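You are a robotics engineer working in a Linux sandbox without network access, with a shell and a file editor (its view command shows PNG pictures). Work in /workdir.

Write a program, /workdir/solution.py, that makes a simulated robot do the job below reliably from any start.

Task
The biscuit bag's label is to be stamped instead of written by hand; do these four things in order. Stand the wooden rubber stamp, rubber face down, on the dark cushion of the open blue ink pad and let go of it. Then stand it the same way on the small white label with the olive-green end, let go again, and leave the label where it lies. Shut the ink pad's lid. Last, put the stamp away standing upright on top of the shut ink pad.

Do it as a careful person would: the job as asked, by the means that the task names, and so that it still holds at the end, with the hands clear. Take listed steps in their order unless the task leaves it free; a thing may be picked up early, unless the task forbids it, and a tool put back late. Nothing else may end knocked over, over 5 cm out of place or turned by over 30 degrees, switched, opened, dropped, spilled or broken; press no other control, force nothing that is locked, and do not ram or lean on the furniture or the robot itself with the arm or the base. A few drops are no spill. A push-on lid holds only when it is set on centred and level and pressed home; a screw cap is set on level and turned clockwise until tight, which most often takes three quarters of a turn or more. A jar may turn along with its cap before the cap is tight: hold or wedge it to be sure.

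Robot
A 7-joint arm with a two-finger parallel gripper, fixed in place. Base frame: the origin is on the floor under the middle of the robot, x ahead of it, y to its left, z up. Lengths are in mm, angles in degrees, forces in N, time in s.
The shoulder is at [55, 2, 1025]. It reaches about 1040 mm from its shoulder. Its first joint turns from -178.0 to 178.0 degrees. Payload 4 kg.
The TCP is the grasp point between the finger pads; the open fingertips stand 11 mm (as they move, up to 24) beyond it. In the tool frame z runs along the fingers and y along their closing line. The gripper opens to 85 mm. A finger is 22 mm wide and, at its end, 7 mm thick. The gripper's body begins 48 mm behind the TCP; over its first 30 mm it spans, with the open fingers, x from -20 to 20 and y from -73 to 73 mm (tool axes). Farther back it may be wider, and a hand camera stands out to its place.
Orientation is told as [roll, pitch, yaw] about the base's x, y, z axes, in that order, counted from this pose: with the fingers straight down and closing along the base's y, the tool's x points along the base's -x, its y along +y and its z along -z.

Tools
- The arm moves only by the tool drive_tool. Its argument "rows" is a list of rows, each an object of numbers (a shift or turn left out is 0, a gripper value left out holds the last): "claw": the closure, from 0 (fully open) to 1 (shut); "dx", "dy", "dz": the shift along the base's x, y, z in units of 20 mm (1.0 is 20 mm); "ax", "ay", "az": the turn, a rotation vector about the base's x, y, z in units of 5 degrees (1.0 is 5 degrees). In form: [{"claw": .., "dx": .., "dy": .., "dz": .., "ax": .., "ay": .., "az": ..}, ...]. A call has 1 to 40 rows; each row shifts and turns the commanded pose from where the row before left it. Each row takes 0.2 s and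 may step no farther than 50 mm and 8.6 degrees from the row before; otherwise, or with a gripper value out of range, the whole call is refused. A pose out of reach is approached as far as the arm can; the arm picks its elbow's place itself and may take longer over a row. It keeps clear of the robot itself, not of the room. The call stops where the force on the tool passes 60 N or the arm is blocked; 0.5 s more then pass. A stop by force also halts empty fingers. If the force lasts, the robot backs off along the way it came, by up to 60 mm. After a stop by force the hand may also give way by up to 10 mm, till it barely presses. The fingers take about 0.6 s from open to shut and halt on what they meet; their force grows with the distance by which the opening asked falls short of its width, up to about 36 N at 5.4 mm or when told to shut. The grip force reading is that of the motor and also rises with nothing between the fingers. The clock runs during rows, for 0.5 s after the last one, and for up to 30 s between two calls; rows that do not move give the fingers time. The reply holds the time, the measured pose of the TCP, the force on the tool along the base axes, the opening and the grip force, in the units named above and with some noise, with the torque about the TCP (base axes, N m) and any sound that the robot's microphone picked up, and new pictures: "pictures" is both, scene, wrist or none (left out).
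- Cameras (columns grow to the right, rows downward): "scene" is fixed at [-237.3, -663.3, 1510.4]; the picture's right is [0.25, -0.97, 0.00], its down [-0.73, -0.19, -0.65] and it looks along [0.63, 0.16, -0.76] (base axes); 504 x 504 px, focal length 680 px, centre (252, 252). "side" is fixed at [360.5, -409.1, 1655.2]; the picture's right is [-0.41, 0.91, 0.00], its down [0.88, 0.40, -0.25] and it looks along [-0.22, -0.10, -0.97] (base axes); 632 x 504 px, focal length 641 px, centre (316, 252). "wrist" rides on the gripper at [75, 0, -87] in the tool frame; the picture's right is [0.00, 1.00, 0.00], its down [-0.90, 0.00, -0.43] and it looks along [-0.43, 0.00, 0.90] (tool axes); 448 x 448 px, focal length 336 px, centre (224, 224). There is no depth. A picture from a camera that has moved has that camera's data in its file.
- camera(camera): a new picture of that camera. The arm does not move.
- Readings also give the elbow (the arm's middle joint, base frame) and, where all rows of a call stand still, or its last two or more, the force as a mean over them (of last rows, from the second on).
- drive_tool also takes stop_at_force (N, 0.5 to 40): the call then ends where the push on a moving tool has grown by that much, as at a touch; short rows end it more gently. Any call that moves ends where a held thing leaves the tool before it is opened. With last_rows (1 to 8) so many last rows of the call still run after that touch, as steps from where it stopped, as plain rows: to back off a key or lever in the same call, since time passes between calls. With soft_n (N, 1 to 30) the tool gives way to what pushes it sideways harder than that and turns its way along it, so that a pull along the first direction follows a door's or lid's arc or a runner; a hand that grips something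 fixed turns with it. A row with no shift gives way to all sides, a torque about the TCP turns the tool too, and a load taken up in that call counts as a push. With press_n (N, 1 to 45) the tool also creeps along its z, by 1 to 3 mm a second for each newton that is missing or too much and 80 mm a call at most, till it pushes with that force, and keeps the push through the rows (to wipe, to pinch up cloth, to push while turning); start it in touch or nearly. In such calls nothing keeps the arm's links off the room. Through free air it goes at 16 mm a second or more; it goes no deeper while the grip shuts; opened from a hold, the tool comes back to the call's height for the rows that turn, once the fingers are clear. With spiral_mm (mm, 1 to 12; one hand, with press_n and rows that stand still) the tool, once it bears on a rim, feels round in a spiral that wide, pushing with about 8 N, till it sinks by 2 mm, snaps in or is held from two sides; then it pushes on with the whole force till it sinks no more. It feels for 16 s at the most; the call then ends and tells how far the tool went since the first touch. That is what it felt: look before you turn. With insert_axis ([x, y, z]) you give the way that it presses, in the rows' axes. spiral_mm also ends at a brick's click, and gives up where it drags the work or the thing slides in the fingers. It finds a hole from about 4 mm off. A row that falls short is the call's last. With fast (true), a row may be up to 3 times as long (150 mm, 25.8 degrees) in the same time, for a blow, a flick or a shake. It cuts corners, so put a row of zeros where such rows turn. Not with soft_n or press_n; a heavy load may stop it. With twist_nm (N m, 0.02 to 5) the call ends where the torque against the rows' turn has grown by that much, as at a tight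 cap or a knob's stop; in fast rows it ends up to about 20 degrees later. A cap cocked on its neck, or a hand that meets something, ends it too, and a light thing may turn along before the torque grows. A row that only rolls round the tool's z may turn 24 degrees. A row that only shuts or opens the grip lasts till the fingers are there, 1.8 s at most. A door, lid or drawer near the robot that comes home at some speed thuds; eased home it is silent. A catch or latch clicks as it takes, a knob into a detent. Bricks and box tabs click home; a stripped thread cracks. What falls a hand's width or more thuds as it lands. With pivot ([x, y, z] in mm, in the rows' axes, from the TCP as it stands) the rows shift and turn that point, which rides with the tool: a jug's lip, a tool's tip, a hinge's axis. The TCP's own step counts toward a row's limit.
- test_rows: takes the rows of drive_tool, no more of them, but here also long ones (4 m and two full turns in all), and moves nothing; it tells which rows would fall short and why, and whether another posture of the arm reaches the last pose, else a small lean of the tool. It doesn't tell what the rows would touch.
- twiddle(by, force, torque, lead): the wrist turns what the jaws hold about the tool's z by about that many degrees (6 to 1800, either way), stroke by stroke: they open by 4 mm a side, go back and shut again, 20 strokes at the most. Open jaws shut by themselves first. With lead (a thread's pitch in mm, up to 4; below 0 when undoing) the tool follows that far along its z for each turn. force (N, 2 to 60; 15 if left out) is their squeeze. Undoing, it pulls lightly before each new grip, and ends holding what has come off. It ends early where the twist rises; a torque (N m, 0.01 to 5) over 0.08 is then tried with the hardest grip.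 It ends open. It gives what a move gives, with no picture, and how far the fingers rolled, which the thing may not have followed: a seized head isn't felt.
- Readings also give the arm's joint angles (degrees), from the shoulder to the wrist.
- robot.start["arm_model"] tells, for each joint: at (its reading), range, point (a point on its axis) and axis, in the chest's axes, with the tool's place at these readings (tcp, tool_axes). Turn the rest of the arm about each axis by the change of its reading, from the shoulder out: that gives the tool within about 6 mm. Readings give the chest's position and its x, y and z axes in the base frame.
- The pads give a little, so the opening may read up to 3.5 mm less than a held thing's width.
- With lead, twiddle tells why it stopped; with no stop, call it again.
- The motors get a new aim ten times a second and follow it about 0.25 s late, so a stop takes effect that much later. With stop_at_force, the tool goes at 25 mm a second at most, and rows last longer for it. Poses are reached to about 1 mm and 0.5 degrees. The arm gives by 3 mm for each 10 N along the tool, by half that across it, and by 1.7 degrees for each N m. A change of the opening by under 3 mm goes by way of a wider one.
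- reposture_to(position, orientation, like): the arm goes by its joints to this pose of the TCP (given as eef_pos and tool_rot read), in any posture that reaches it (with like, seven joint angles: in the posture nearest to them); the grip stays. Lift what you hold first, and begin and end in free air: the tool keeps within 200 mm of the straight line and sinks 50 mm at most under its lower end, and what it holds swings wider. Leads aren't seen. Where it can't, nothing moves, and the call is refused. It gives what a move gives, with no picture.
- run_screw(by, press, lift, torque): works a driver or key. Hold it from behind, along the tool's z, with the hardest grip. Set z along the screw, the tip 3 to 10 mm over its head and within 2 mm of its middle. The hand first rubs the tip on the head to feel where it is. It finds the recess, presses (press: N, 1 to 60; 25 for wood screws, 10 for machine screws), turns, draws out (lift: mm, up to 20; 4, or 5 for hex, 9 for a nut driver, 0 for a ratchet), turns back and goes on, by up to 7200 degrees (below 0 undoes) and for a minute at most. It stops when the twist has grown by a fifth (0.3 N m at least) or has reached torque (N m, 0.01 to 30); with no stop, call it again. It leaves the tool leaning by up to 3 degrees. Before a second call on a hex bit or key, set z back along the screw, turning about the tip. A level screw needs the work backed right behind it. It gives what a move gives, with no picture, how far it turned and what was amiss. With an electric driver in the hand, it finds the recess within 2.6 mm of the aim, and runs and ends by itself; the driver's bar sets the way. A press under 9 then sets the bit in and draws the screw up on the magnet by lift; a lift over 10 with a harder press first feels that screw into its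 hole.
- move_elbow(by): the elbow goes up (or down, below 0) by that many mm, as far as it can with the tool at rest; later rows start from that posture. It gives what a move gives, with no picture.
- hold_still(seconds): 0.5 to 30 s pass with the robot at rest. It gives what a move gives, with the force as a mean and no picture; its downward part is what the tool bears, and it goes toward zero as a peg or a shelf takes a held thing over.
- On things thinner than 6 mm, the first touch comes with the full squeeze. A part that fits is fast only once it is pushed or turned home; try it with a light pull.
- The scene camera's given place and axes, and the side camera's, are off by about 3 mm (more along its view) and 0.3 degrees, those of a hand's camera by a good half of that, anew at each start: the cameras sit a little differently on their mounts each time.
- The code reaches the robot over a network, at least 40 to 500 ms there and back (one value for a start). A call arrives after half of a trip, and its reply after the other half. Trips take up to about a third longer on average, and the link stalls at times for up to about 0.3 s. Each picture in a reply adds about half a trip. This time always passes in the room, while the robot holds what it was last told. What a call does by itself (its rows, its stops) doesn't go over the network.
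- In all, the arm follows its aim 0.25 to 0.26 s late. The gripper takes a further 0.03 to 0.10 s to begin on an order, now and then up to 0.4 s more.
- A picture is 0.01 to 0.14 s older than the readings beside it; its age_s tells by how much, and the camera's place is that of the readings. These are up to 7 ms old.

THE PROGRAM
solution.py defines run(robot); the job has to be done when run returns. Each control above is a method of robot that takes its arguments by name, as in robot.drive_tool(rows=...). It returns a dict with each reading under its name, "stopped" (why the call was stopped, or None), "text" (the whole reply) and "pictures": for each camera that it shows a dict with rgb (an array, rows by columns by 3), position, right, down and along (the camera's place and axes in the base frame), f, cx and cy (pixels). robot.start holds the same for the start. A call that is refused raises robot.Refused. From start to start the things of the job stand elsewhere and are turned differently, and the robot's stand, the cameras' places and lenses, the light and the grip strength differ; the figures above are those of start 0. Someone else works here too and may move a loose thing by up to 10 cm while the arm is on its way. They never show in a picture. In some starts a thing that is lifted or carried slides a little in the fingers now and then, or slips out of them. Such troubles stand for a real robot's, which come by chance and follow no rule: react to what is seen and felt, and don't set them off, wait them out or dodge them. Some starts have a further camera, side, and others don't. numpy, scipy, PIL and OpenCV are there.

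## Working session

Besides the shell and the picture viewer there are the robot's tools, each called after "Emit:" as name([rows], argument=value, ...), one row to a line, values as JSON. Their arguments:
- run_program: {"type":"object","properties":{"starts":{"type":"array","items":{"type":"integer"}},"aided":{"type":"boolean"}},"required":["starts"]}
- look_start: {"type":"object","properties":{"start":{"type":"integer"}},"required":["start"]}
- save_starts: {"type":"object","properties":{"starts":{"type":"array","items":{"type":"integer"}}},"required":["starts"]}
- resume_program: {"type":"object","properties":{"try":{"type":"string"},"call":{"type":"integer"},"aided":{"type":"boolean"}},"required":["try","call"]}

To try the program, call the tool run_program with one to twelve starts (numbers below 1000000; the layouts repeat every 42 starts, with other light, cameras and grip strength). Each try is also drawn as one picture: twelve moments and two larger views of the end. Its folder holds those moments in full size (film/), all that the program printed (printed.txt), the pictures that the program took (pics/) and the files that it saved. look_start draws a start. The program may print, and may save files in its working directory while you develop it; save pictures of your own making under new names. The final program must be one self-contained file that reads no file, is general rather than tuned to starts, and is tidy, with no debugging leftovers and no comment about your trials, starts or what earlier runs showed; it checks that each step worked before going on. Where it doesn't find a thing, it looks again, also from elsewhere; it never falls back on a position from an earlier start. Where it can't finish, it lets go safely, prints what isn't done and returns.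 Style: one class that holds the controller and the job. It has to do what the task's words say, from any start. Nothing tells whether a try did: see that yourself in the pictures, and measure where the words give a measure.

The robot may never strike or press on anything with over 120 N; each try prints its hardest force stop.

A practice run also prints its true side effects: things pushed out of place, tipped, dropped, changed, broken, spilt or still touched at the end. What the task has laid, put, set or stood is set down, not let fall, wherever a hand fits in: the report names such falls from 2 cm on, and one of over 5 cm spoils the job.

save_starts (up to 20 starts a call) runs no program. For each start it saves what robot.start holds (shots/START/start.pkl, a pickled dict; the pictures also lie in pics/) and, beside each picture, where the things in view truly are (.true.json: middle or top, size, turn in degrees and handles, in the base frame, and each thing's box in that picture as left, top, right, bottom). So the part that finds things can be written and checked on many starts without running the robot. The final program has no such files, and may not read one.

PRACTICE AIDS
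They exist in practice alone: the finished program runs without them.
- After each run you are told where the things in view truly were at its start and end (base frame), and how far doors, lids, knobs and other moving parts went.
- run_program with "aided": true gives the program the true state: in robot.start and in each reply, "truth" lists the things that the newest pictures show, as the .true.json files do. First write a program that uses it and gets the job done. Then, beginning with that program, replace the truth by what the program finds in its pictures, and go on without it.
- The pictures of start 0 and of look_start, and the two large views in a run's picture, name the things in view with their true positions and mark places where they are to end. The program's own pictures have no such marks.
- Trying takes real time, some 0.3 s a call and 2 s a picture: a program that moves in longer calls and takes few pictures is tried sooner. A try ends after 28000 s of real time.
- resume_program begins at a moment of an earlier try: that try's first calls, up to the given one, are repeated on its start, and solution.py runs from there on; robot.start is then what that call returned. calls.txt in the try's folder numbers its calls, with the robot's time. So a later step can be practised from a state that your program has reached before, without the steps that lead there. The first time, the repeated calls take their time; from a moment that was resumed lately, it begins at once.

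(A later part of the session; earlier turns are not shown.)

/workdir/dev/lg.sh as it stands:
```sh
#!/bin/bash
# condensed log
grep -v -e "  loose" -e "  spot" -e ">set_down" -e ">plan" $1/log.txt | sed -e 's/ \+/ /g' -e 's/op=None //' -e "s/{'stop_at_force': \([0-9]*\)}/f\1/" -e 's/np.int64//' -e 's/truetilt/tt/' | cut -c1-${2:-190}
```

```bash
cd /workdir; ls; ls runs; wc -l dev/main.py; cat dev/build.sh; dev/lg.sh runs/010_start111 220
```

```text
__pycache__
dev
pics
runs
shots
solution.py
start0
004_start4
005_start4
006_start4
007_start4
008_start1
008_start4
008_start6
008_start9
009_start1
009_start21
009_start25
009_start29
009_start32
009_start38
009_start39
009_start41
010_start100
010_start101
010_start102
010_start103
010_start104
010_start107
010_start108
010_start110
010_start111
010_start112
1294 dev/main.py
#!/bin/bash
cd /workdir; if [ "$1" = final ]; then cp dev/main.py solution.py; else cat dev/main.py dev/harness.py > solution.py; fi; python -m py_compile solution.py && echo built
 0.0 p1 >find pad
 6.0 p2 drive n=17 op=85.0 -> [ 332.1 -536.1 958.5] z[-0.26 -0.31 -0.92] roll -79 off 2.2/0.4 w=84.9 g=0.1 F=[-0.1, 0.9, -0.6] j=[-54, 40, -5, 70, 29, 69, -90] 
 6.0 p2 see pad True [ 286.6 -580. 750.7] yaw 171.2 tilt 0.0 ERR [-2.4 1. 0.7] 0.2 tt 0 lid 116
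 6.0 p2 >find label
 11.5 p3 drive n=12 op=85.0 -> [ 181.6 -738.5 967.1] z[-0.14 -0.38 -0.91] roll -35 off 1.0/0.1 w=84.9 g=0.0 F=[0.1, 0.3, 0.2] j=[-79, 52, -12, 44, 26, 66, -44] 
 11.5 p3 see label True [ 159.2 -793. 750.7] yaw 171.7 tilt 0.0 ERR [-1.8 -0. 0.7] -0.3 tt 0 
 11.5 p3 >find stamp
 17.7 p4 drive n=13 op=85.0 -> [ 160.3 -484.3 967.4] z[-0.07 -0.4 -0.91] roll -29 off 2.0/0.2 w=84.9 g=0.0 F=[0.0, 0.0, 0.2] j=[-85, 18, -17, 107, 28, 38, -50] 
 17.7 p4 see stamp True [ 144.7 -537.5 750.8] yaw 123.4 tilt 0.6 ERR [-1.3 0.1 0.8] 0.4 tt 0 
 17.7 p4 >look_round
 23.2 p5 drive n=10 op=85.0 -> [ 179.4 -672.9 948.4] z[-0.12 -0.64 -0.76] roll -29 off 2.4/0.2 w=84.9 g=0.0 F=[-0.5, -0.2, -0.1] j=[-73, 36, -2, 90, 51, 25, -69] 
 26.7 p6 drive n=9 op=85.0 -> [ 217.9 -720.9 966.1] z[-0.34 -0.42 -0.84] roll -64 off 1.3/0.4 w=84.9 g=0.1 F=[-0.2, -0.2, 0.4] j=[-66, 53, -2, 46, 33, 68, -73] 
 32.4 p7 drive n=19 op=85.0 -> [ 53. -730.1 949.2] z[ 0.57 -0.33 -0.76] roll 76 off 2.3/0.3 w=84.9 g=0.1 F=[0.0, 0.2, -0.1] j=[-124, 70, -70, 46, 27, 66, 60] 
 32.4 p7 >transfer cushion
 32.4 p7 <plan_transfer {'attitude': array([ 0., 0., -1.]), 'depth': 1, 'skew': (0)} 2.0s
 32.4 p7 >pick
 38.7 p8 drive n=14 op=58.0 -> [ 143.7 -537.4 872.3] z[-0. 0.01 -1. ] roll 81 off 1.3/0.4 w=57.9 g=0.1 F=[0.7, -0.4, 0.2] j=[-109, 54, -58, 78, 46, 72, 48] 
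 38.7 p8 see stamp True [ 144.2 -538.9 750.7] yaw 123.4 tilt 0.8 ERR [-1.7 -0.4 0.7] 0.4 tt 0 
 43.2 p9 drive n=11 f6 -> [ 143.7 -537.2 812.1] z[-0. 0.01 -1. ] roll 81 off 1.3/0.3 w=57.9 g=0.0 F=[0.0, 0.3, -0.5] j=[-108, 58, -54, 82, 49, 65, 46] 
 43.2 p9 see stamp True [ 143.7 -538.5 750.9] yaw 125.1 tilt 0.9 ERR [-2.1 0.1 0.9] 2.1 tt 0 
 45.1 p9 drive n=1 f6 -> [ 143.2 -538.2 813.3] z[-0. 0.01 -1. ] roll 81 off 1.6/0.3 w=57.9 g=0.0 F=[-0.7, -0.3, -0.8] j=[-108, 58, -54, 82, 49, 66, 46] 
 46.8 p9 drive n=2 op=38.0 -> [ 143.2 -538.2 813.4] z[-0. 0.01 -1. ] roll 81 off 1.6/0.3 w=38.1 g=0.0 F=[-0.6, -1.2, 0.4] j=[-108, 58, -54, 82, 49, 66, 46] 
 48.4 p9 drive n=2 op=0 -> [ 143.2 -538.3 813.4] z[-0. 0.01 -1. ] roll 81 off 1.6/0.3 w=31.2 g=23.1 F=[0.7, -1.1, -0.2] j=[-108, 58, -54, 82, 49, 66, 46] 
 50.4 p10 drive n=5 -> [ 143.9 -538.8 836.5] z[-0. 0.01 -1. ] roll 81 off 1.3/0.3 w=31.2 g=22.7 F=[0.0, 0.5, -1.5] j=[-109, 57, -56, 80, 48, 68, 47] 
 50.4 p10 held True [ 144.9 -539.5 774.3] yaw 124.9 tilt 0.8 ERR [-1.8 0. 1.3] 1.9 tt 0 knob [ 1.5 -0.1 1.2]
 50.4 p10 <pick True 1.8s
 50.4 p10 >place cushion 0
 54.8 p11 drive n=13 -> [ 226.1 -550.6 860.8] z[-0.01 0.01 -1. ] roll 119 off 1.3/0.2 w=31.2 g=22.7 F=[0.6, -0.6, 0.5] j=[-100, 62, -64, 70, 53, 79, 86] 
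 54.8 p11 held True [ 226.9 -548.5 799. ] yaw 170.7 tilt 0.7 ERR [-0.8 -0.8 1.9] 1.7 tt 1 knob [ 2. -0.2 0.9]
 54.8 p11 see pad True [ 288.2 -582.1 750.8] yaw 170.9 tilt 0.0 ERR [-0.8 -1.1 0.8] -0.1 tt 0 lid 117
 58.4 p12 drive n=9 -> [ 286.2 -584.8 849.5] z[-0. 0.01 -1. ] roll 115 off 1.8/0.3 w=31.2 g=22.6 F=[0.0, -0.6, -0.1] j=[-90, 66, -62, 57, 55, 82, 89] 
 58.4 p12 held True [ 287.7 -583.1 787.7] yaw 171.5 tilt 0.6 ERR [-1.5 -0.7 1.7] 1.5 tt 0 knob [ 2.5 -0.7 0.8]
 58.4 p12 see pad True [ 287.5 -581.3 750.8] yaw 171.2 tilt 0.0 ERR [-1.5 -0.3 0.8] 0.2 tt 0 lid 116
 62.0 p12 drive n=17 f4 -> [ 286.1 -582.3 827.6] z[-0.01 0.01 -1. ] roll 115 off 19.1/0.6 w=31.2 g=22.8 F=[-0.8, 0.8, 0.5] j=[-90, 68, -61, 59, 55, 80, 88] STOP in row 11: the force on the tool changed by as much 
 63.6 p12 drive n=2 op=58.0 -> [ 286.1 -582.3 827.6] z[-0.01 0.01 -1. ] roll 115 off 0.0/0.0 w=58.5 g=0.0 F=[0.3, 0.4, 0.4] j=[-90, 68, -61, 59, 55, 80, 88] 
 65.8 p13 drive n=6 -> [ 288.1 -584.9 888.6] z[-0.01 0.01 -1. ] roll 115 off 2.7/0.0 w=58.5 g=0.1 F=[0.5, -0.1, -0.5] j=[-89, 64, -61, 53, 52, 86, 91] 
 65.8 p13 <set_down True 0.0s
 65.8 p13 <place True 1.6s
 65.8 p13 see stamp True [ 287.7 -580.3 764.8] yaw 169.3 tilt 0.9 ERR [-0.8 -0.5 0.8] 0.3 tt 0 
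 65.8 p13 see pad True [ 287.8 -581.5 750.8] yaw 171.1 tilt 0.0 ERR [-1.2 -0.5 0.8] 0.1 tt 0 lid 117
 65.8 p13 <transfer True 6.2s
 65.8 p13 >transfer label
 65.8 p13 <plan_transfer None 1.5s
 65.8 p13 >look_round
 74.2 p14 drive n=23 op=85.0 -> [ 210. -488.7 963.5] z[ 0.43 -0.5 -0.75] roll 36 off 2.8/0.4 w=85.3 g=0.0 F=[0.0, -0.3, -0.3] j=[-131, 29, -60, 119, 23, 9, 11] 
 80.0 p15 drive n=21 op=85.0 -> [ 323.7 -562.8 996.1] z[ 0. 0.01 -1. ] roll 94 off 2.9/0.5 w=85.3 g=0.2 F=[0.5, -0.6, -0.7] j=[-82, 57, -61, 42, 47, 98, 75] 
 84.1 p16 drive n=12 op=85.0 -> [ 167.9 -605.8 965. ] z[ 0.65 0.12 -0.75] roll 107 off 4.0/0.6 w=85.3 g=0.1 F=[-0.6, 0.2, -0.1] j=[-117, 70, -75, 47, 25, 88, 82] 
 84.1 p16 >look_round
 84.1 p16 >raise_elbow
 91.6 p17 drive n=14 op=85.0 -> [ 99.2 -689.4 949.8] z[ 0.33 -0.57 -0.75] roll 36 off 3.1/0.3 w=85.3 g=0.0 F=[-0.8, -0.4, 0.3] j=[-98, 38, -1, 86, -49, 31, 75] 
 96.1 p18 drive n=15 op=85.0 -> [ 220.6 -723.1 965.1] z[-0.35 -0.42 -0.84] roll -65 off 2.6/0.4 w=85.3 g=0.0 F=[-1.1, -0.7, -0.4] j=[-47, 62, 64, 46, -29, 68, -47] 
 101.5 p19 drive n=19 op=85.0 -> [ 55.2 -732.3 949.5] z[ 0.57 -0.33 -0.75] roll 75 off 2.7/0.4 w=85.3 g=0.0 F=[0.0, -0.4, 0.8] j=[-107, 57, -2, 47, -41, 70, 88] 
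 101.5 p19 <plan_transfer {'attitude': array([ 0.03, -0.29, -0.96]), 'depth': 1, 'skew': (0)} 0.7s
 101.5 p19 >pick
 108.1 p20 drive n=22 op=58.0 -> [ 288.4 -562.7 883.6] z[ 0.02 -0.29 -0.96] roll -66 off 3.2/0.3 w=58.3 g=0.0 F=[-0.1, 0.4, -0.6] j=[-40, 44, 45, 87, -36, 46, -37] 
 108.1 p20 see stamp True [ 286.4 -579.8 764.9] yaw -11.8 tilt 1.4 ERR [-0.8 0.7 0.9] -0.8 tt 0 
 112.2 p21 drive n=10 f6 -> [ 290.3 -579.2 826.1] z[ 0.02 -0.29 -0.96] roll -65 off 2.8/0.3 w=58.3 g=0.0 F=[-0.8, 0.7, -0.2] j=[-43, 50, 41, 86, -40, 41, -35] 
 112.2 p21 see stamp True [ 286.9 -579.1 765. ] yaw -11.0 tilt 1.1 ERR [-0.3 1. 1. ] 0.0 tt 0 
 114.0 p21 drive n=1 f6 -> [ 288.2 -578.7 827.5] z[ 0.02 -0.29 -0.96] roll -65 off 2.9/0.3 w=58.3 g=0.1 F=[-0.7, 0.6, -1.0] j=[-43, 50, 41, 86, -40, 41, -34] 
 116.0 p21 drive n=2 op=38.0 -> [ 288.3 -578.7 827.5] z[ 0.02 -0.29 -0.96] roll -65 off 3.0/0.2 w=38.2 g=0.1 F=[-0.3, -0.4, -0.4] j=[-43, 50, 41, 86, -40, 41, -34] 
 117.7 p21 drive n=2 op=0 -> [ 288.3 -578.7 827.5] z[ 0.02 -0.29 -0.96] roll -65 off 3.0/0.2 w=30.0 g=23.3 F=[0.0, 0.2, 0.4] j=[-43, 50, 41, 86, -40, 41, -34] 
 119.7 p22 drive n=5 -> [ 289.1 -578.8 851.2] z[ 0.02 -0.29 -0.96] roll -65 off 3.8/0.2 w=30.0 g=22.9 F=[0.0, 0.4, -0.4] j=[-42, 48, 42, 85, -38, 44, -36] 
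 119.7 p22 held True [ 287.7 -580. 789.8] yaw -11.2 tilt 0.6 ERR [-1.9 0.1 1.8] -0.2 tt 0 knob [1.2 0.1 0.6]
 119.7 p22 <pick True 1.3s
 119.7 p22 >place label 0
 126.9 p23 drive n=26 -> [ 101.8 -746.8 846.4] z[ 0.05 -0.29 -0.96] roll -41 off 2.1/0.5 w=30.0 g=22.3 F=[0.5, 0.3, -0.5] j=[-75, 61, 37, 51, -40, 60, -22] 
 126.9 p23 held True [ 101.2 -748.1 785.6] yaw -8.7 tilt 0.8 ERR [-1.4 -0. 2.6] -0.7 tt 1 knob [1.9 0.4 0.1]
 126.9 p23 see label True [ 160.1 -793.2 750.8] yaw 172.2 tilt 0.0 ERR [-0.9 -0.2 0.8] 0.2 tt 0 
 130.6 p24 drive n=10 -> [ 162.6 -790.6 835.7] z[ 0.04 -0.29 -0.95] roll -45 off 1.8/0.4 w=30.0 g=22.8 F=[-0.3, 0.0, -0.5] j=[-75, 71, 38, 29, -39, 68, -34] 
 130.6 p24 held True [ 161.8 -792. 775.3] yaw -7.9 tilt 0.6 ERR [-1.4 0.3 3.3] -0.9 tt 0 knob [ 1.5 0.3 -0.4]
 130.6 p24 see label False 
 130.6 p24 >has_moved label
 130.6 p26 <has_moved False 0.6s
 130.6 p26 <place False 2.4s
 130.6 p26 >put_down
 140.4 p27 drive n=31 -> [ 288.6 -578.3 848.9] z[ 0.09 -0.28 -0.96] roll -53 off 1.5/0.5 w=30.0 g=23.2 F=[-0.1, 0.5, 0.0] j=[-47, 46, 36, 86, -38, 42, -23] 
 140.4 p27 held True [ 287.9 -579.7 788.2] yaw -1.3 tilt 0.5 ERR [-1.4 -0.9 3.2] -1.3 tt 1 knob [2. 0.1 0.1]
 143.9 p27 drive n=17 f4 -> [ 290.3 -579.7 827.8] z[ 0.09 -0.28 -0.95] roll -53 off 20.4/0.8 w=30.0 g=22.7 F=[-0.7, -0.5, 1.0] j=[-48, 48, 35, 87, -40, 39, -22] STOP in row 10: the force on the tool changed by as much 
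 145.5 p27 drive n=2 op=58.0 -> [ 290.3 -579.8 827.8] z[ 0.09 -0.28 -0.96] roll -53 off 0.1/0.5 w=58.2 g=0.1 F=[-0.7, 0.2, 0.8] j=[-48, 48, 34, 87, -40, 40, -22] 
 147.8 p28 drive n=6 -> [ 287. -563.5 885.6] z[ 0.09 -0.28 -0.96] roll -53 off 2.2/0.5 w=57.7 g=0.2 F=[0.3, -0.4, 0.4] j=[-45, 41, 38, 88, -36, 45, -25] 
 147.8 p28 <set_down True 0.0s
 147.8 p28 >find stamp
 153.6 p31 drive n=8 op=85.0 -> [ 307.1 -530.3 932.9] z[-0.14 -0.37 -0.92] roll -56 off 1.7/0.5 w=85.2 g=0.0 F=[-0.4, -0.4, 0.0] j=[-26, 41, 51, 88, -19, 47, -36] 
 153.6 p31 see stamp True [ 289.5 -578.9 764.9] yaw -0.5 tilt 1.6 ERR [-1.3 0. 0.9] -0.5 tt 0 
 153.6 p31 >find label
 160.5 p34 drive n=15 op=85.0 -> [ 128.5 -751.9 918.1] z[ 0.26 -0.3 -0.92] roll 41 off 1.1/0.6 w=85.2 g=0.1 F=[0.1, -0.1, -0.6] j=[-87, 56, 12, 45, -28, 64, 52] 
 160.5 p34 see label True [ 159.4 -794. 750.8] yaw 172.1 tilt 0.0 ERR [-1.6 -1. 0.8] 0.1 tt 0 
 160.5 p34 <transfer False 13.0s
 160.5 p34 >transfer label
 160.5 p34 <plan_transfer None 1.2s
 160.5 p34 >look_round
 166.1 p35 drive n=14 op=85.0 -> [ 210.2 -486.7 964.6] z[ 0.42 -0.49 -0.76] roll 36 off 1.6/0.6 w=85.2 g=0.0 F=[0.1, 1.2, -1.0] j=[-98, 17, -14, 120, -64, 21, 93] 
 171.9 p36 drive n=21 op=85.0 -> [ 324.7 -562.4 997.4] z[-0.01 -0. -1. ] roll 94 off 3.3/0.5 w=85.2 g=0.1 F=[0.0, -0.6, -0.5] j=[-65, 47, -2, 44, 2, 89, 94] 
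 175.9 p37 drive n=12 op=85.0 -> [ 171. -602.6 965.9] z[ 0.64 0.12 -0.76] roll 107 off 3.3/0.5 w=85.2 g=0.0 F=[0.5, -0.7, 0.0] j=[-103, 55, -15, 50, -27, 88, 107] 
 175.9 p37 >look_round
 180.5 p38 drive n=14 op=85.0 -> [ 98.8 -689.3 951.1] z[ 0.33 -0.56 -0.76] roll 36 off 1.8/0.4 w=85.2 g=0.0 F=[-0.8, -0.3, -0.3] j=[-99, 38, -3, 86, -46, 31, 72] 
 184.9 p39 drive n=15 op=85.0 -> [ 219. -722.2 965.3] z[-0.35 -0.41 -0.84] roll -65 off 0.6/0.3 w=85.2 g=0.0 F=[0.5, 0.1, 0.4] j=[-48, 62, 62, 46, -27, 68, -47] 
 190.2 p40 drive n=19 op=85.0 -> [ 53.2 -732.7 949.9] z[ 0.57 -0.32 -0.76] roll 76 off 0.8/0.4 w=85.2 g=0.1 F=[-0.3, -0.4, -0.4] j=[-107, 57, -3, 46, -39, 70, 87] 
 190.2 p40 <plan_transfer {'attitude': array([ 0.33, -0.31, -0.89]), 'depth': 1, 'skew': (180)} 0.9s
 190.2 p40 >pick
 195.3 p41 drive n=14 op=58.0 -> [ 271.4 -562.2 880.3] z[ 0.33 -0.3 -0.89] roll 6 off 1.7/0.5 w=58.1 g=0.1 F=[0.0, 0.8, -0.1] j=[-71, 36, 9, 96, -40, 32, 39] 
 195.3 p41 see stamp True [ 289.4 -581.1 764.9] yaw -1.2 tilt 1.4 ERR [-0.9 -0.4 0.9] -1.2 tt 0 
 199.5 p42 drive n=11 f6 -> [ 289.2 -579.4 827.6] z[ 0.33 -0.3 -0.89] roll 5 off 1.3/0.5 w=58.1 g=0.0 F=[-0.6, 0.8, -0.7] j=[-72, 43, 6, 94, -43, 27, 42] 
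 199.5 p42 see stamp True [ 289.6 -580. 764.9] yaw -1.0 tilt 0.8 ERR [-1.1 0.5 0.9] -1.0 tt 0 
 201.4 p42 drive n=1 f6 -> [ 291.2 -578.7 826.6] z[ 0.33 -0.3 -0.89] roll 5 off 1.0/0.5 w=58.1 g=0.1 F=[0.6, 0.1, -0.2] j=[-71, 43, 6, 94, -43, 27, 42] 
 203.0 p42 drive n=2 op=38.0 -> [ 291.2 -578.7 826.6] z[ 0.33 -0.3 -0.89] roll 5 off 1.0/0.5 w=38.3 g=0.1 F=[-1.2, 0.2, 0.0] j=[-71, 43, 6, 94, -43, 27, 42] 
 204.6 p42 drive n=2 op=0 -> [ 291.2 -578.7 826.7] z[ 0.33 -0.3 -0.89] roll 5 off 1.0/0.5 w=30.5 g=22.8 F=[0.7, 0.2, -0.3] j=[-71, 43, 6, 94, -43, 27, 42] 
 206.6 p43 drive n=5 -> [ 290.5 -579.8 849.3] z[ 0.33 -0.3 -0.89] roll 5 off 0.9/0.5 w=30.5 g=23.3 F=[0.0, -0.1, 0.0] j=[-70, 41, 8, 93, -42, 30, 39] 
 206.6 p43 held True [ 289.9 -582.1 787.8] yaw -0.5 tilt 1.8 ERR [-1.4 -0.1 0.8] -0.5 tt 0 knob [ 0.6 -0. 0.8]
 206.6 p43 <pick True 1.4s
 206.6 p43 >place label 180
 213.8 p44 drive n=26 -> [ 98.3 -748.3 846.7] z[ 0.31 -0.31 -0.9 ] roll 17 off 1.0/0.4 w=30.5 g=23.0 F=[0.6, -0.1, -0.5] j=[-90, 59, 14, 53, -39, 56, 36] 
 213.8 p44 held True [ 99. -748.3 784.2] yaw -7.2 tilt 0.4 ERR [-1.1 0.4 0.2] 0.8 tt 2 knob [-0.1 -0.1 1.7]
 213.8 p44 see label True [ 160. -793.7 750.8] yaw 172.1 tilt 0.0 ERR [-1. -0.7 0.8] 0.1 tt 0 
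 217.7 p45 drive n=10 -> [ 158.9 -793.3 836.7] z[ 0.3 -0.32 -0.9 ] roll 11 off 0.8/0.5 w=30.5 g=23.1 F=[0.5, -0.1, 0.0] j=[-85, 68, 16, 36, -38, 62, 25] 
 217.7 p45 held True [ 159.1 -793.3 774.5] yaw -7.6 tilt 0.5 ERR [-0.6 0.5 0.5] 0.4 tt 2 knob [ 0. -0.3 1.4]
 217.7 p45 see label False 
 217.7 p45 >has_moved label
 217.7 p47 <has_moved False 0.7s
 223.0 p47 drive n=17 f4 -> [ 159.7 -793.3 816.4] z[ 0.3 -0.32 -0.9 ] roll 11 off 21.5/0.6 w=30.5 g=22.2 F=[-0.4, 0.4, 0.8] j=[-85, 69, 16, 37, -38, 60, 26] STOP in row 11: the force on the tool changed by as much 
 224.8 p47 drive n=2 op=58.0 -> [ 159.5 -793.2 816.1] z[ 0.3 -0.32 -0.9 ] roll 11 off 0.4/0.0 w=58.0 g=0.0 F=[-0.3, 0.2, -0.2] j=[-85, 69, 16, 37, -38, 60, 26] 
 226.8 p48 drive n=5 -> [ 139.2 -774. 870. ] z[ 0.3 -0.32 -0.9 ] roll 13 off 2.3/0.0 w=58.0 g=0.0 F=[0.0, 0.5, 0.1] j=[-86, 62, 16, 42, -37, 62, 27] 
 226.8 p48 <set_down True 0.0s
 226.8 p48 <place True 2.4s
 226.8 p48 see stamp True [ 156.4 -793.9 751.1] yaw -10.2 tilt 5.0 ERR [-1.2 0.3 -1.1] -1.2 tt 4 
 226.8 p48 see label False 
 226.8 p48 >has_moved label
 226.8 p50 <has_moved False 0.9s
 226.8 p50 <transfer True 9.7s
 226.8 p50 >find pad
 235.6 p53 drive n=16 op=85.0 -> [ 263.5 -535.1 918.5] z[ 0.21 -0.35 -0.91] roll 11 off 1.3/0.3 w=85.1 g=0.1 F=[0.1, -0.1, 0.1] j=[-62, 29, 15, 100, -26, 31, 33] 
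 235.6 p53 see pad True [ 286.7 -580.6 750.8] yaw 171.1 tilt 0.0 ERR [-2.3 0.4 0.8] 0.1 tt 0 lid 116
 235.6 p53 >push_lid
 235.6 p53 >look_round
 240.3 p54 drive n=7 op=85.0 -> [ 207.7 -487.3 950.9] z[ 0.42 -0.5 -0.75] roll 36 off 0.5/0.1 w=85.1 g=0.1 F=[-0.4, -0.3, -0.4] j=[-117, 23, -39, 121, -54, 10, 87] 
 245.5 p55 drive n=19 op=85.0 -> [ 320.6 -567.7 982.4] z[-0. 0.01 -1. ] roll 85 off 2.4/0.4 w=85.1 g=0.0 F=[0.1, 0.1, -0.7] j=[-69, 48, -11, 45, 8, 88, 82] 
 249.1 p56 drive n=11 op=85.0 -> [ 164.7 -604. 950.7] z[ 0.64 0.12 -0.76] roll 108 off 2.1/0.4 w=85.1 g=0.1 F=[-0.2, 0.4, 0.1] j=[-107, 57, -25, 50, -19, 85, 105] 
 249.1 p56 >find pad
 253.2 p59 drive n=7 op=85.0 -> [ 235.5 -601. 918.2] z[ 0.39 0.14 -0.91] roll 104 off 1.7/0.3 w=85.1 g=0.1 F=[0.8, 0.0, 0.0] j=[-92, 56, -20, 49, -8, 82, 101] 
 253.2 p59 see pad True [ 287.5 -581. 750.8] yaw 171.0 tilt 0.0 ERR [-1.5 0. 0.8] -0.0 tt 0 lid 116
 253.2 p59 >push_lid
 253.2 p59 >look_round
 259.6 p60 drive n=16 op=85.0 -> [ 208.1 -487.6 950.4] z[ 0.43 -0.5 -0.75] roll 36 off 0.6/0.2 w=85.1 g=0.0 F=[0.3, -0.7, 0.1] j=[-116, 23, -37, 121, -57, 11, 89] 
 265.1 p61 drive n=19 op=85.0 -> [ 322.5 -569. 983.3] z[-0. 0. -1.] roll 85 off 2.0/0.3 w=85.1 g=0.0 F=[-0.2, -0.8, -0.1] j=[-68, 48, -9, 44, 7, 88, 82] 
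 268.7 p62 drive n=11 op=85.0 -> [ 163.9 -602.9 952.3] z[ 0.64 0.12 -0.76] roll 108 off 3.3/0.2 w=85.1 g=0.0 F=[0.1, 0.3, -0.6] j=[-107, 57, -24, 50, -20, 85, 105] 
 268.7 p62 >find pad
 272.8 p65 drive n=7 op=85.0 -> [ 235.5 -601.8 919.9] z[ 0.38 0.14 -0.91] roll 104 off 2.9/0.1 w=85.1 g=0.1 F=[-0.4, -0.3, 0.0] j=[-92, 55, -18, 48, -9, 82, 102] 
 272.8 p65 see pad True [ 287.3 -581. 750.8] yaw 171.0 tilt 0.0 ERR [-1.7 0. 0.8] -0.0 tt 0 lid 116
 272.8 p65 >push_lid
 272.8 p65 >look_round
 279.0 p66 drive n=16 op=85.0 -> [ 206.1 -489.3 952.5] z[ 0.42 -0.5 -0.76] roll 36 off 3.6/0.3 w=85.1 g=0.1 F=[0.3, -0.9, 0.0] j=[-114, 22, -34, 121, -58, 13, 89] 
 284.6 p67 drive n=19 op=85.0 -> [ 321. -570.3 985.7] z[ 0. 0. -1.] roll 85 off 5.0/0.4 w=85.1 g=0.0 F=[-0.6, 0.0, 0.1] j=[-68, 48, -8, 44, 6, 88, 82] 
 286.9 p68 drive n=4 op=85.0 -> [ 323.9 -568. 980.7] z[-0. 0. -1.] roll 85 off 1.4/0.1 w=85.1 g=0.0 F=[-0.9, -0.4, -0.3] j=[-68, 48, -8, 45, 6, 87, 82] 
 290.6 p69 drive n=11 op=85.0 -> [ 166.7 -601.8 949.8] z[ 0.65 0.12 -0.75] roll 108 off 1.1/0.2 w=85.1 g=0.1 F=[0.0, 0.1, -0.2] j=[-107, 57, -23, 51, -21, 85, 106] 
 290.6 p69 >find pad
 294.7 p72 drive n=7 op=85.0 -> [ 237.6 -600.4 918.2] z[ 0.38 0.14 -0.91] roll 104 off 0.8/0.1 w=85.1 g=0.0 F=[-0.5, 0.3, 0.6] j=[-91, 55, -18, 48, -9, 82, 102] 
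 294.7 p72 see pad True [ 287.4 -581.1 750.8] yaw 171.0 tilt 0.0 ERR [-1.6 -0.1 0.8] -0.0 tt 0 lid 116
 294.7 p72 >push_lid
 294.7 p72 >look_round
 301.5 p73 drive n=16 op=85.0 -> [ 208.5 -487.7 949.4] z[ 0.42 -0.5 -0.75] roll 36 off 1.3/0.3 w=85.1 g=0.0 F=[0.2, 0.9, 0.2] j=[-116, 23, -38, 121, -58, 10, 90] 
 307.0 p74 drive n=19 op=85.0 -> [ 324.4 -568.3 982.7] z[ 0. 0. -1.] roll 85 off 0.9/0.1 w=85.1 g=0.1 F=[0.3, -0.7, 0.8] j=[-68, 48, -9, 44, 7, 88, 82] 
 310.7 p75 drive n=11 op=85.0 -> [ 166.1 -603.5 951.5] z[ 0.65 0.12 -0.75] roll 108 off 1.3/0.2 w=85.1 g=0.0 F=[0.9, 0.6, 0.8] j=[-107, 57, -24, 50, -20, 85, 105] 
 310.7 p75 >find pad
 314.8 p78 drive n=7 op=85.0 -> [ 237.3 -599.2 918.4] z[ 0.39 0.14 -0.91] roll 104 off 1.2/0.2 w=85.1 g=0.0 F=[0.2, -1.3, 0.1] j=[-92, 55, -18, 49, -9, 82, 102] 
 314.8 p78 see pad True [ 287.4 -580.9 750.8] yaw 170.9 tilt 0.0 ERR [-1.6 0.1 0.8] -0.1 tt 0 lid 116
 314.8 p78 >push_lid
 314.8 p78 >look_round
 321.3 p79 drive n=16 op=85.0 -> [ 208.7 -487.3 952.6] z[ 0.43 -0.5 -0.75] roll 36 off 2.0/0.3 w=85.1 g=0.1 F=[-0.3, 0.1, 0.3] j=[-115, 22, -36, 121, -60, 12, 91] 
 326.8 p80 drive n=19 op=85.0 -> [ 323.7 -569.3 983.8] z[ 0. 0. -1.] roll 85 off 2.2/0.1 w=85.1 g=0.0 F=[0.6, -0.1, -0.8] j=[-68, 49, -8, 44, 6, 88, 82] 
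 330.4 p81 drive n=11 op=85.0 -> [ 166.5 -603.6 951.9] z[ 0.65 0.11 -0.75] roll 108 off 1.7/0.1 w=85.1 g=0.0 F=[-0.3, 0.6, 0.1] j=[-107, 56, -23, 50, -21, 85, 106] 
 330.4 p81 >find pad
 334.4 p84 drive n=7 op=85.0 -> [ 237.1 -600.7 920.3] z[ 0.38 0.14 -0.91] roll 104 off 2.5/0.2 w=85.1 g=0.1 F=[0.8, -0.5, -0.3] j=[-91, 55, -17, 48, -10, 83, 102] 
 334.4 p84 see pad True [ 287.4 -581.2 750.8] yaw 170.9 tilt 0.0 ERR [-1.6 -0.2 0.8] -0.1 tt 0 lid 116
 334.4 p84 >push_lid
 334.4 p84 >look_round
 340.9 p85 drive n=16 op=85.0 -> [ 207.6 -488.7 952.6] z[ 0.42 -0.51 -0.75] roll 36 off 2.5/0.2 w=85.1 g=0.0 F=[-1.1, -0.6, -0.5] j=[-114, 22, -34, 121, -61, 12, 92] 
 346.3 p86 drive n=19 op=85.0 -> [ 323.3 -569.1 985. ] z[-0. 0. -1.] roll 85 off 3.1/0.4 w=85.1 g=0.0 F=[0.4, -0.9, -0.5] j=[-68, 49, -7, 43, 6, 89, 83] 
 349.9 p87 drive n=11 op=85.0 -> [ 166.9 -604.3 952.2] z[ 0.65 0.12 -0.75] roll 108 off 2.2/0.1 w=85.1 g=0.1 F=[-0.5, -0.2, 0.0] j=[-106, 57, -22, 50, -22, 86, 106] 
 349.9 p87 >find pad
 354.3 p90 drive n=7 op=85.0 -> [ 237. -602.9 923.3] z[ 0.39 0.14 -0.91] roll 104 off 5.9/0.3 w=85.1 g=0.1 F=[0.7, 0.1, -0.2] j=[-91, 56, -17, 47, -10, 84, 102] 
 356.5 p91 drive n=4 op=85.0 -> [ 237.4 -600.4 916.4] z[ 0.38 0.14 -0.91] roll 104 off 1.6/0.2 w=85.1 g=0.0 F=[-0.1, 0.6, -0.8] j=[-91, 55, -17, 49, -10, 81, 103] 
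 356.5 p91 see pad True [ 287.4 -580.9 750.8] yaw 170.9 tilt 0.0 ERR [-1.6 0.1 0.8] -0.1 tt 0 lid 116
 356.5 p91 >push_lid
 356.5 p91 >look_round
 363.3 p92 drive n=16 op=85.0 -> [ 208.5 -485.4 949. ] z[ 0.42 -0.5 -0.76] roll 36 off 2.4/0.3 w=85.1 g=0.1 F=[0.1, -1.3, 0.1] j=[-113, 22, -34, 122, -62, 12, 93] 
 369.0 p93 drive n=19 op=85.0 -> [ 323.6 -566.9 981.6] z[-0.01 -0. -1. ] roll 84 off 1.2/0.4 w=85.1 g=0.1 F=[0.0, 0.4, -0.9] j=[-67, 48, -6, 45, 5, 87, 83] 
 372.9 p94 drive n=11 op=85.0 -> [ 167.4 -602.3 948.3] z[ 0.64 0.11 -0.76] roll 108 off 2.5/0.4 w=85.1 g=0.1 F=[-0.6, -0.3, 0.3] j=[-106, 56, -21, 52, -22, 84, 106] 
 372.9 p94 >find pad
 377.2 p97 drive n=7 op=85.0 -> [ 236.6 -599.9 916.8] z[ 0.38 0.14 -0.91] roll 104 off 1.4/0.2 w=85.1 g=0.1 F=[-0.1, 0.4, -0.2] j=[-91, 55, -16, 49, -11, 82, 103] 
 377.2 p97 see pad True [ 287.4 -581. 750.8] yaw 171.0 tilt 0.0 ERR [-1.6 0. 0.8] -0.0 tt 0 lid 116
 377.2 p97 >push_lid
 377.2 p97 >look_round
 384.5 p98 drive n=16 op=85.0 -> [ 206.4 -484.8 949.5] z[ 0.42 -0.5 -0.76] roll 36 off 3.3/0.4 w=85.1 g=0.1 F=[0.8, -0.6, 0.2] j=[-113, 22, -33, 121, -60, 12, 92] 
 390.1 p99 drive n=19 op=85.0 -> [ 321.9 -566. 982.9] z[-0. -0.01 -1. ] roll 84 off 2.8/0.6 w=85.1 g=0.1 F=[0.3, 0.8, -0.3] j=[-68, 48, -7, 46, 6, 87, 82] 
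 393.9 p100 drive n=11 op=85.0 -> [ 165. -601.1 951.6] z[ 0.64 0.11 -0.76] roll 108 off 2.4/0.3 w=85.1 g=0.0 F=[0.1, 0.0, 0.4] j=[-107, 56, -22, 51, -22, 85, 106] 
 393.9 p100 >find pad
 398.3 p103 drive n=7 op=85.0 -> [ 235.1 -599.9 917.6] z[ 0.38 0.13 -0.92] roll 104 off 2.0/0.4 w=85.1 g=0.0 F=[0.3, 0.4, 0.5] j=[-91, 55, -16, 50, -10, 81, 103] 
 398.3 p103 see pad True [ 287.4 -581. 750.8] yaw 171.0 tilt 0.0 ERR [-1.6 -0. 0.8] -0.0 tt 0 lid 116
 398.3 p103 >withdraw
 400.6 p103 drive n=5 -> [ 211.6 -609.5 973.2] z[ 0.38 0.13 -0.92] roll 106 off 2.5/0.4 w=85.1 g=0.1 F=[-0.4, -0.8, 0.0] j=[-92, 54, -16, 40, -10, 92, 102] 
 400.6 p103 cpu 70
```

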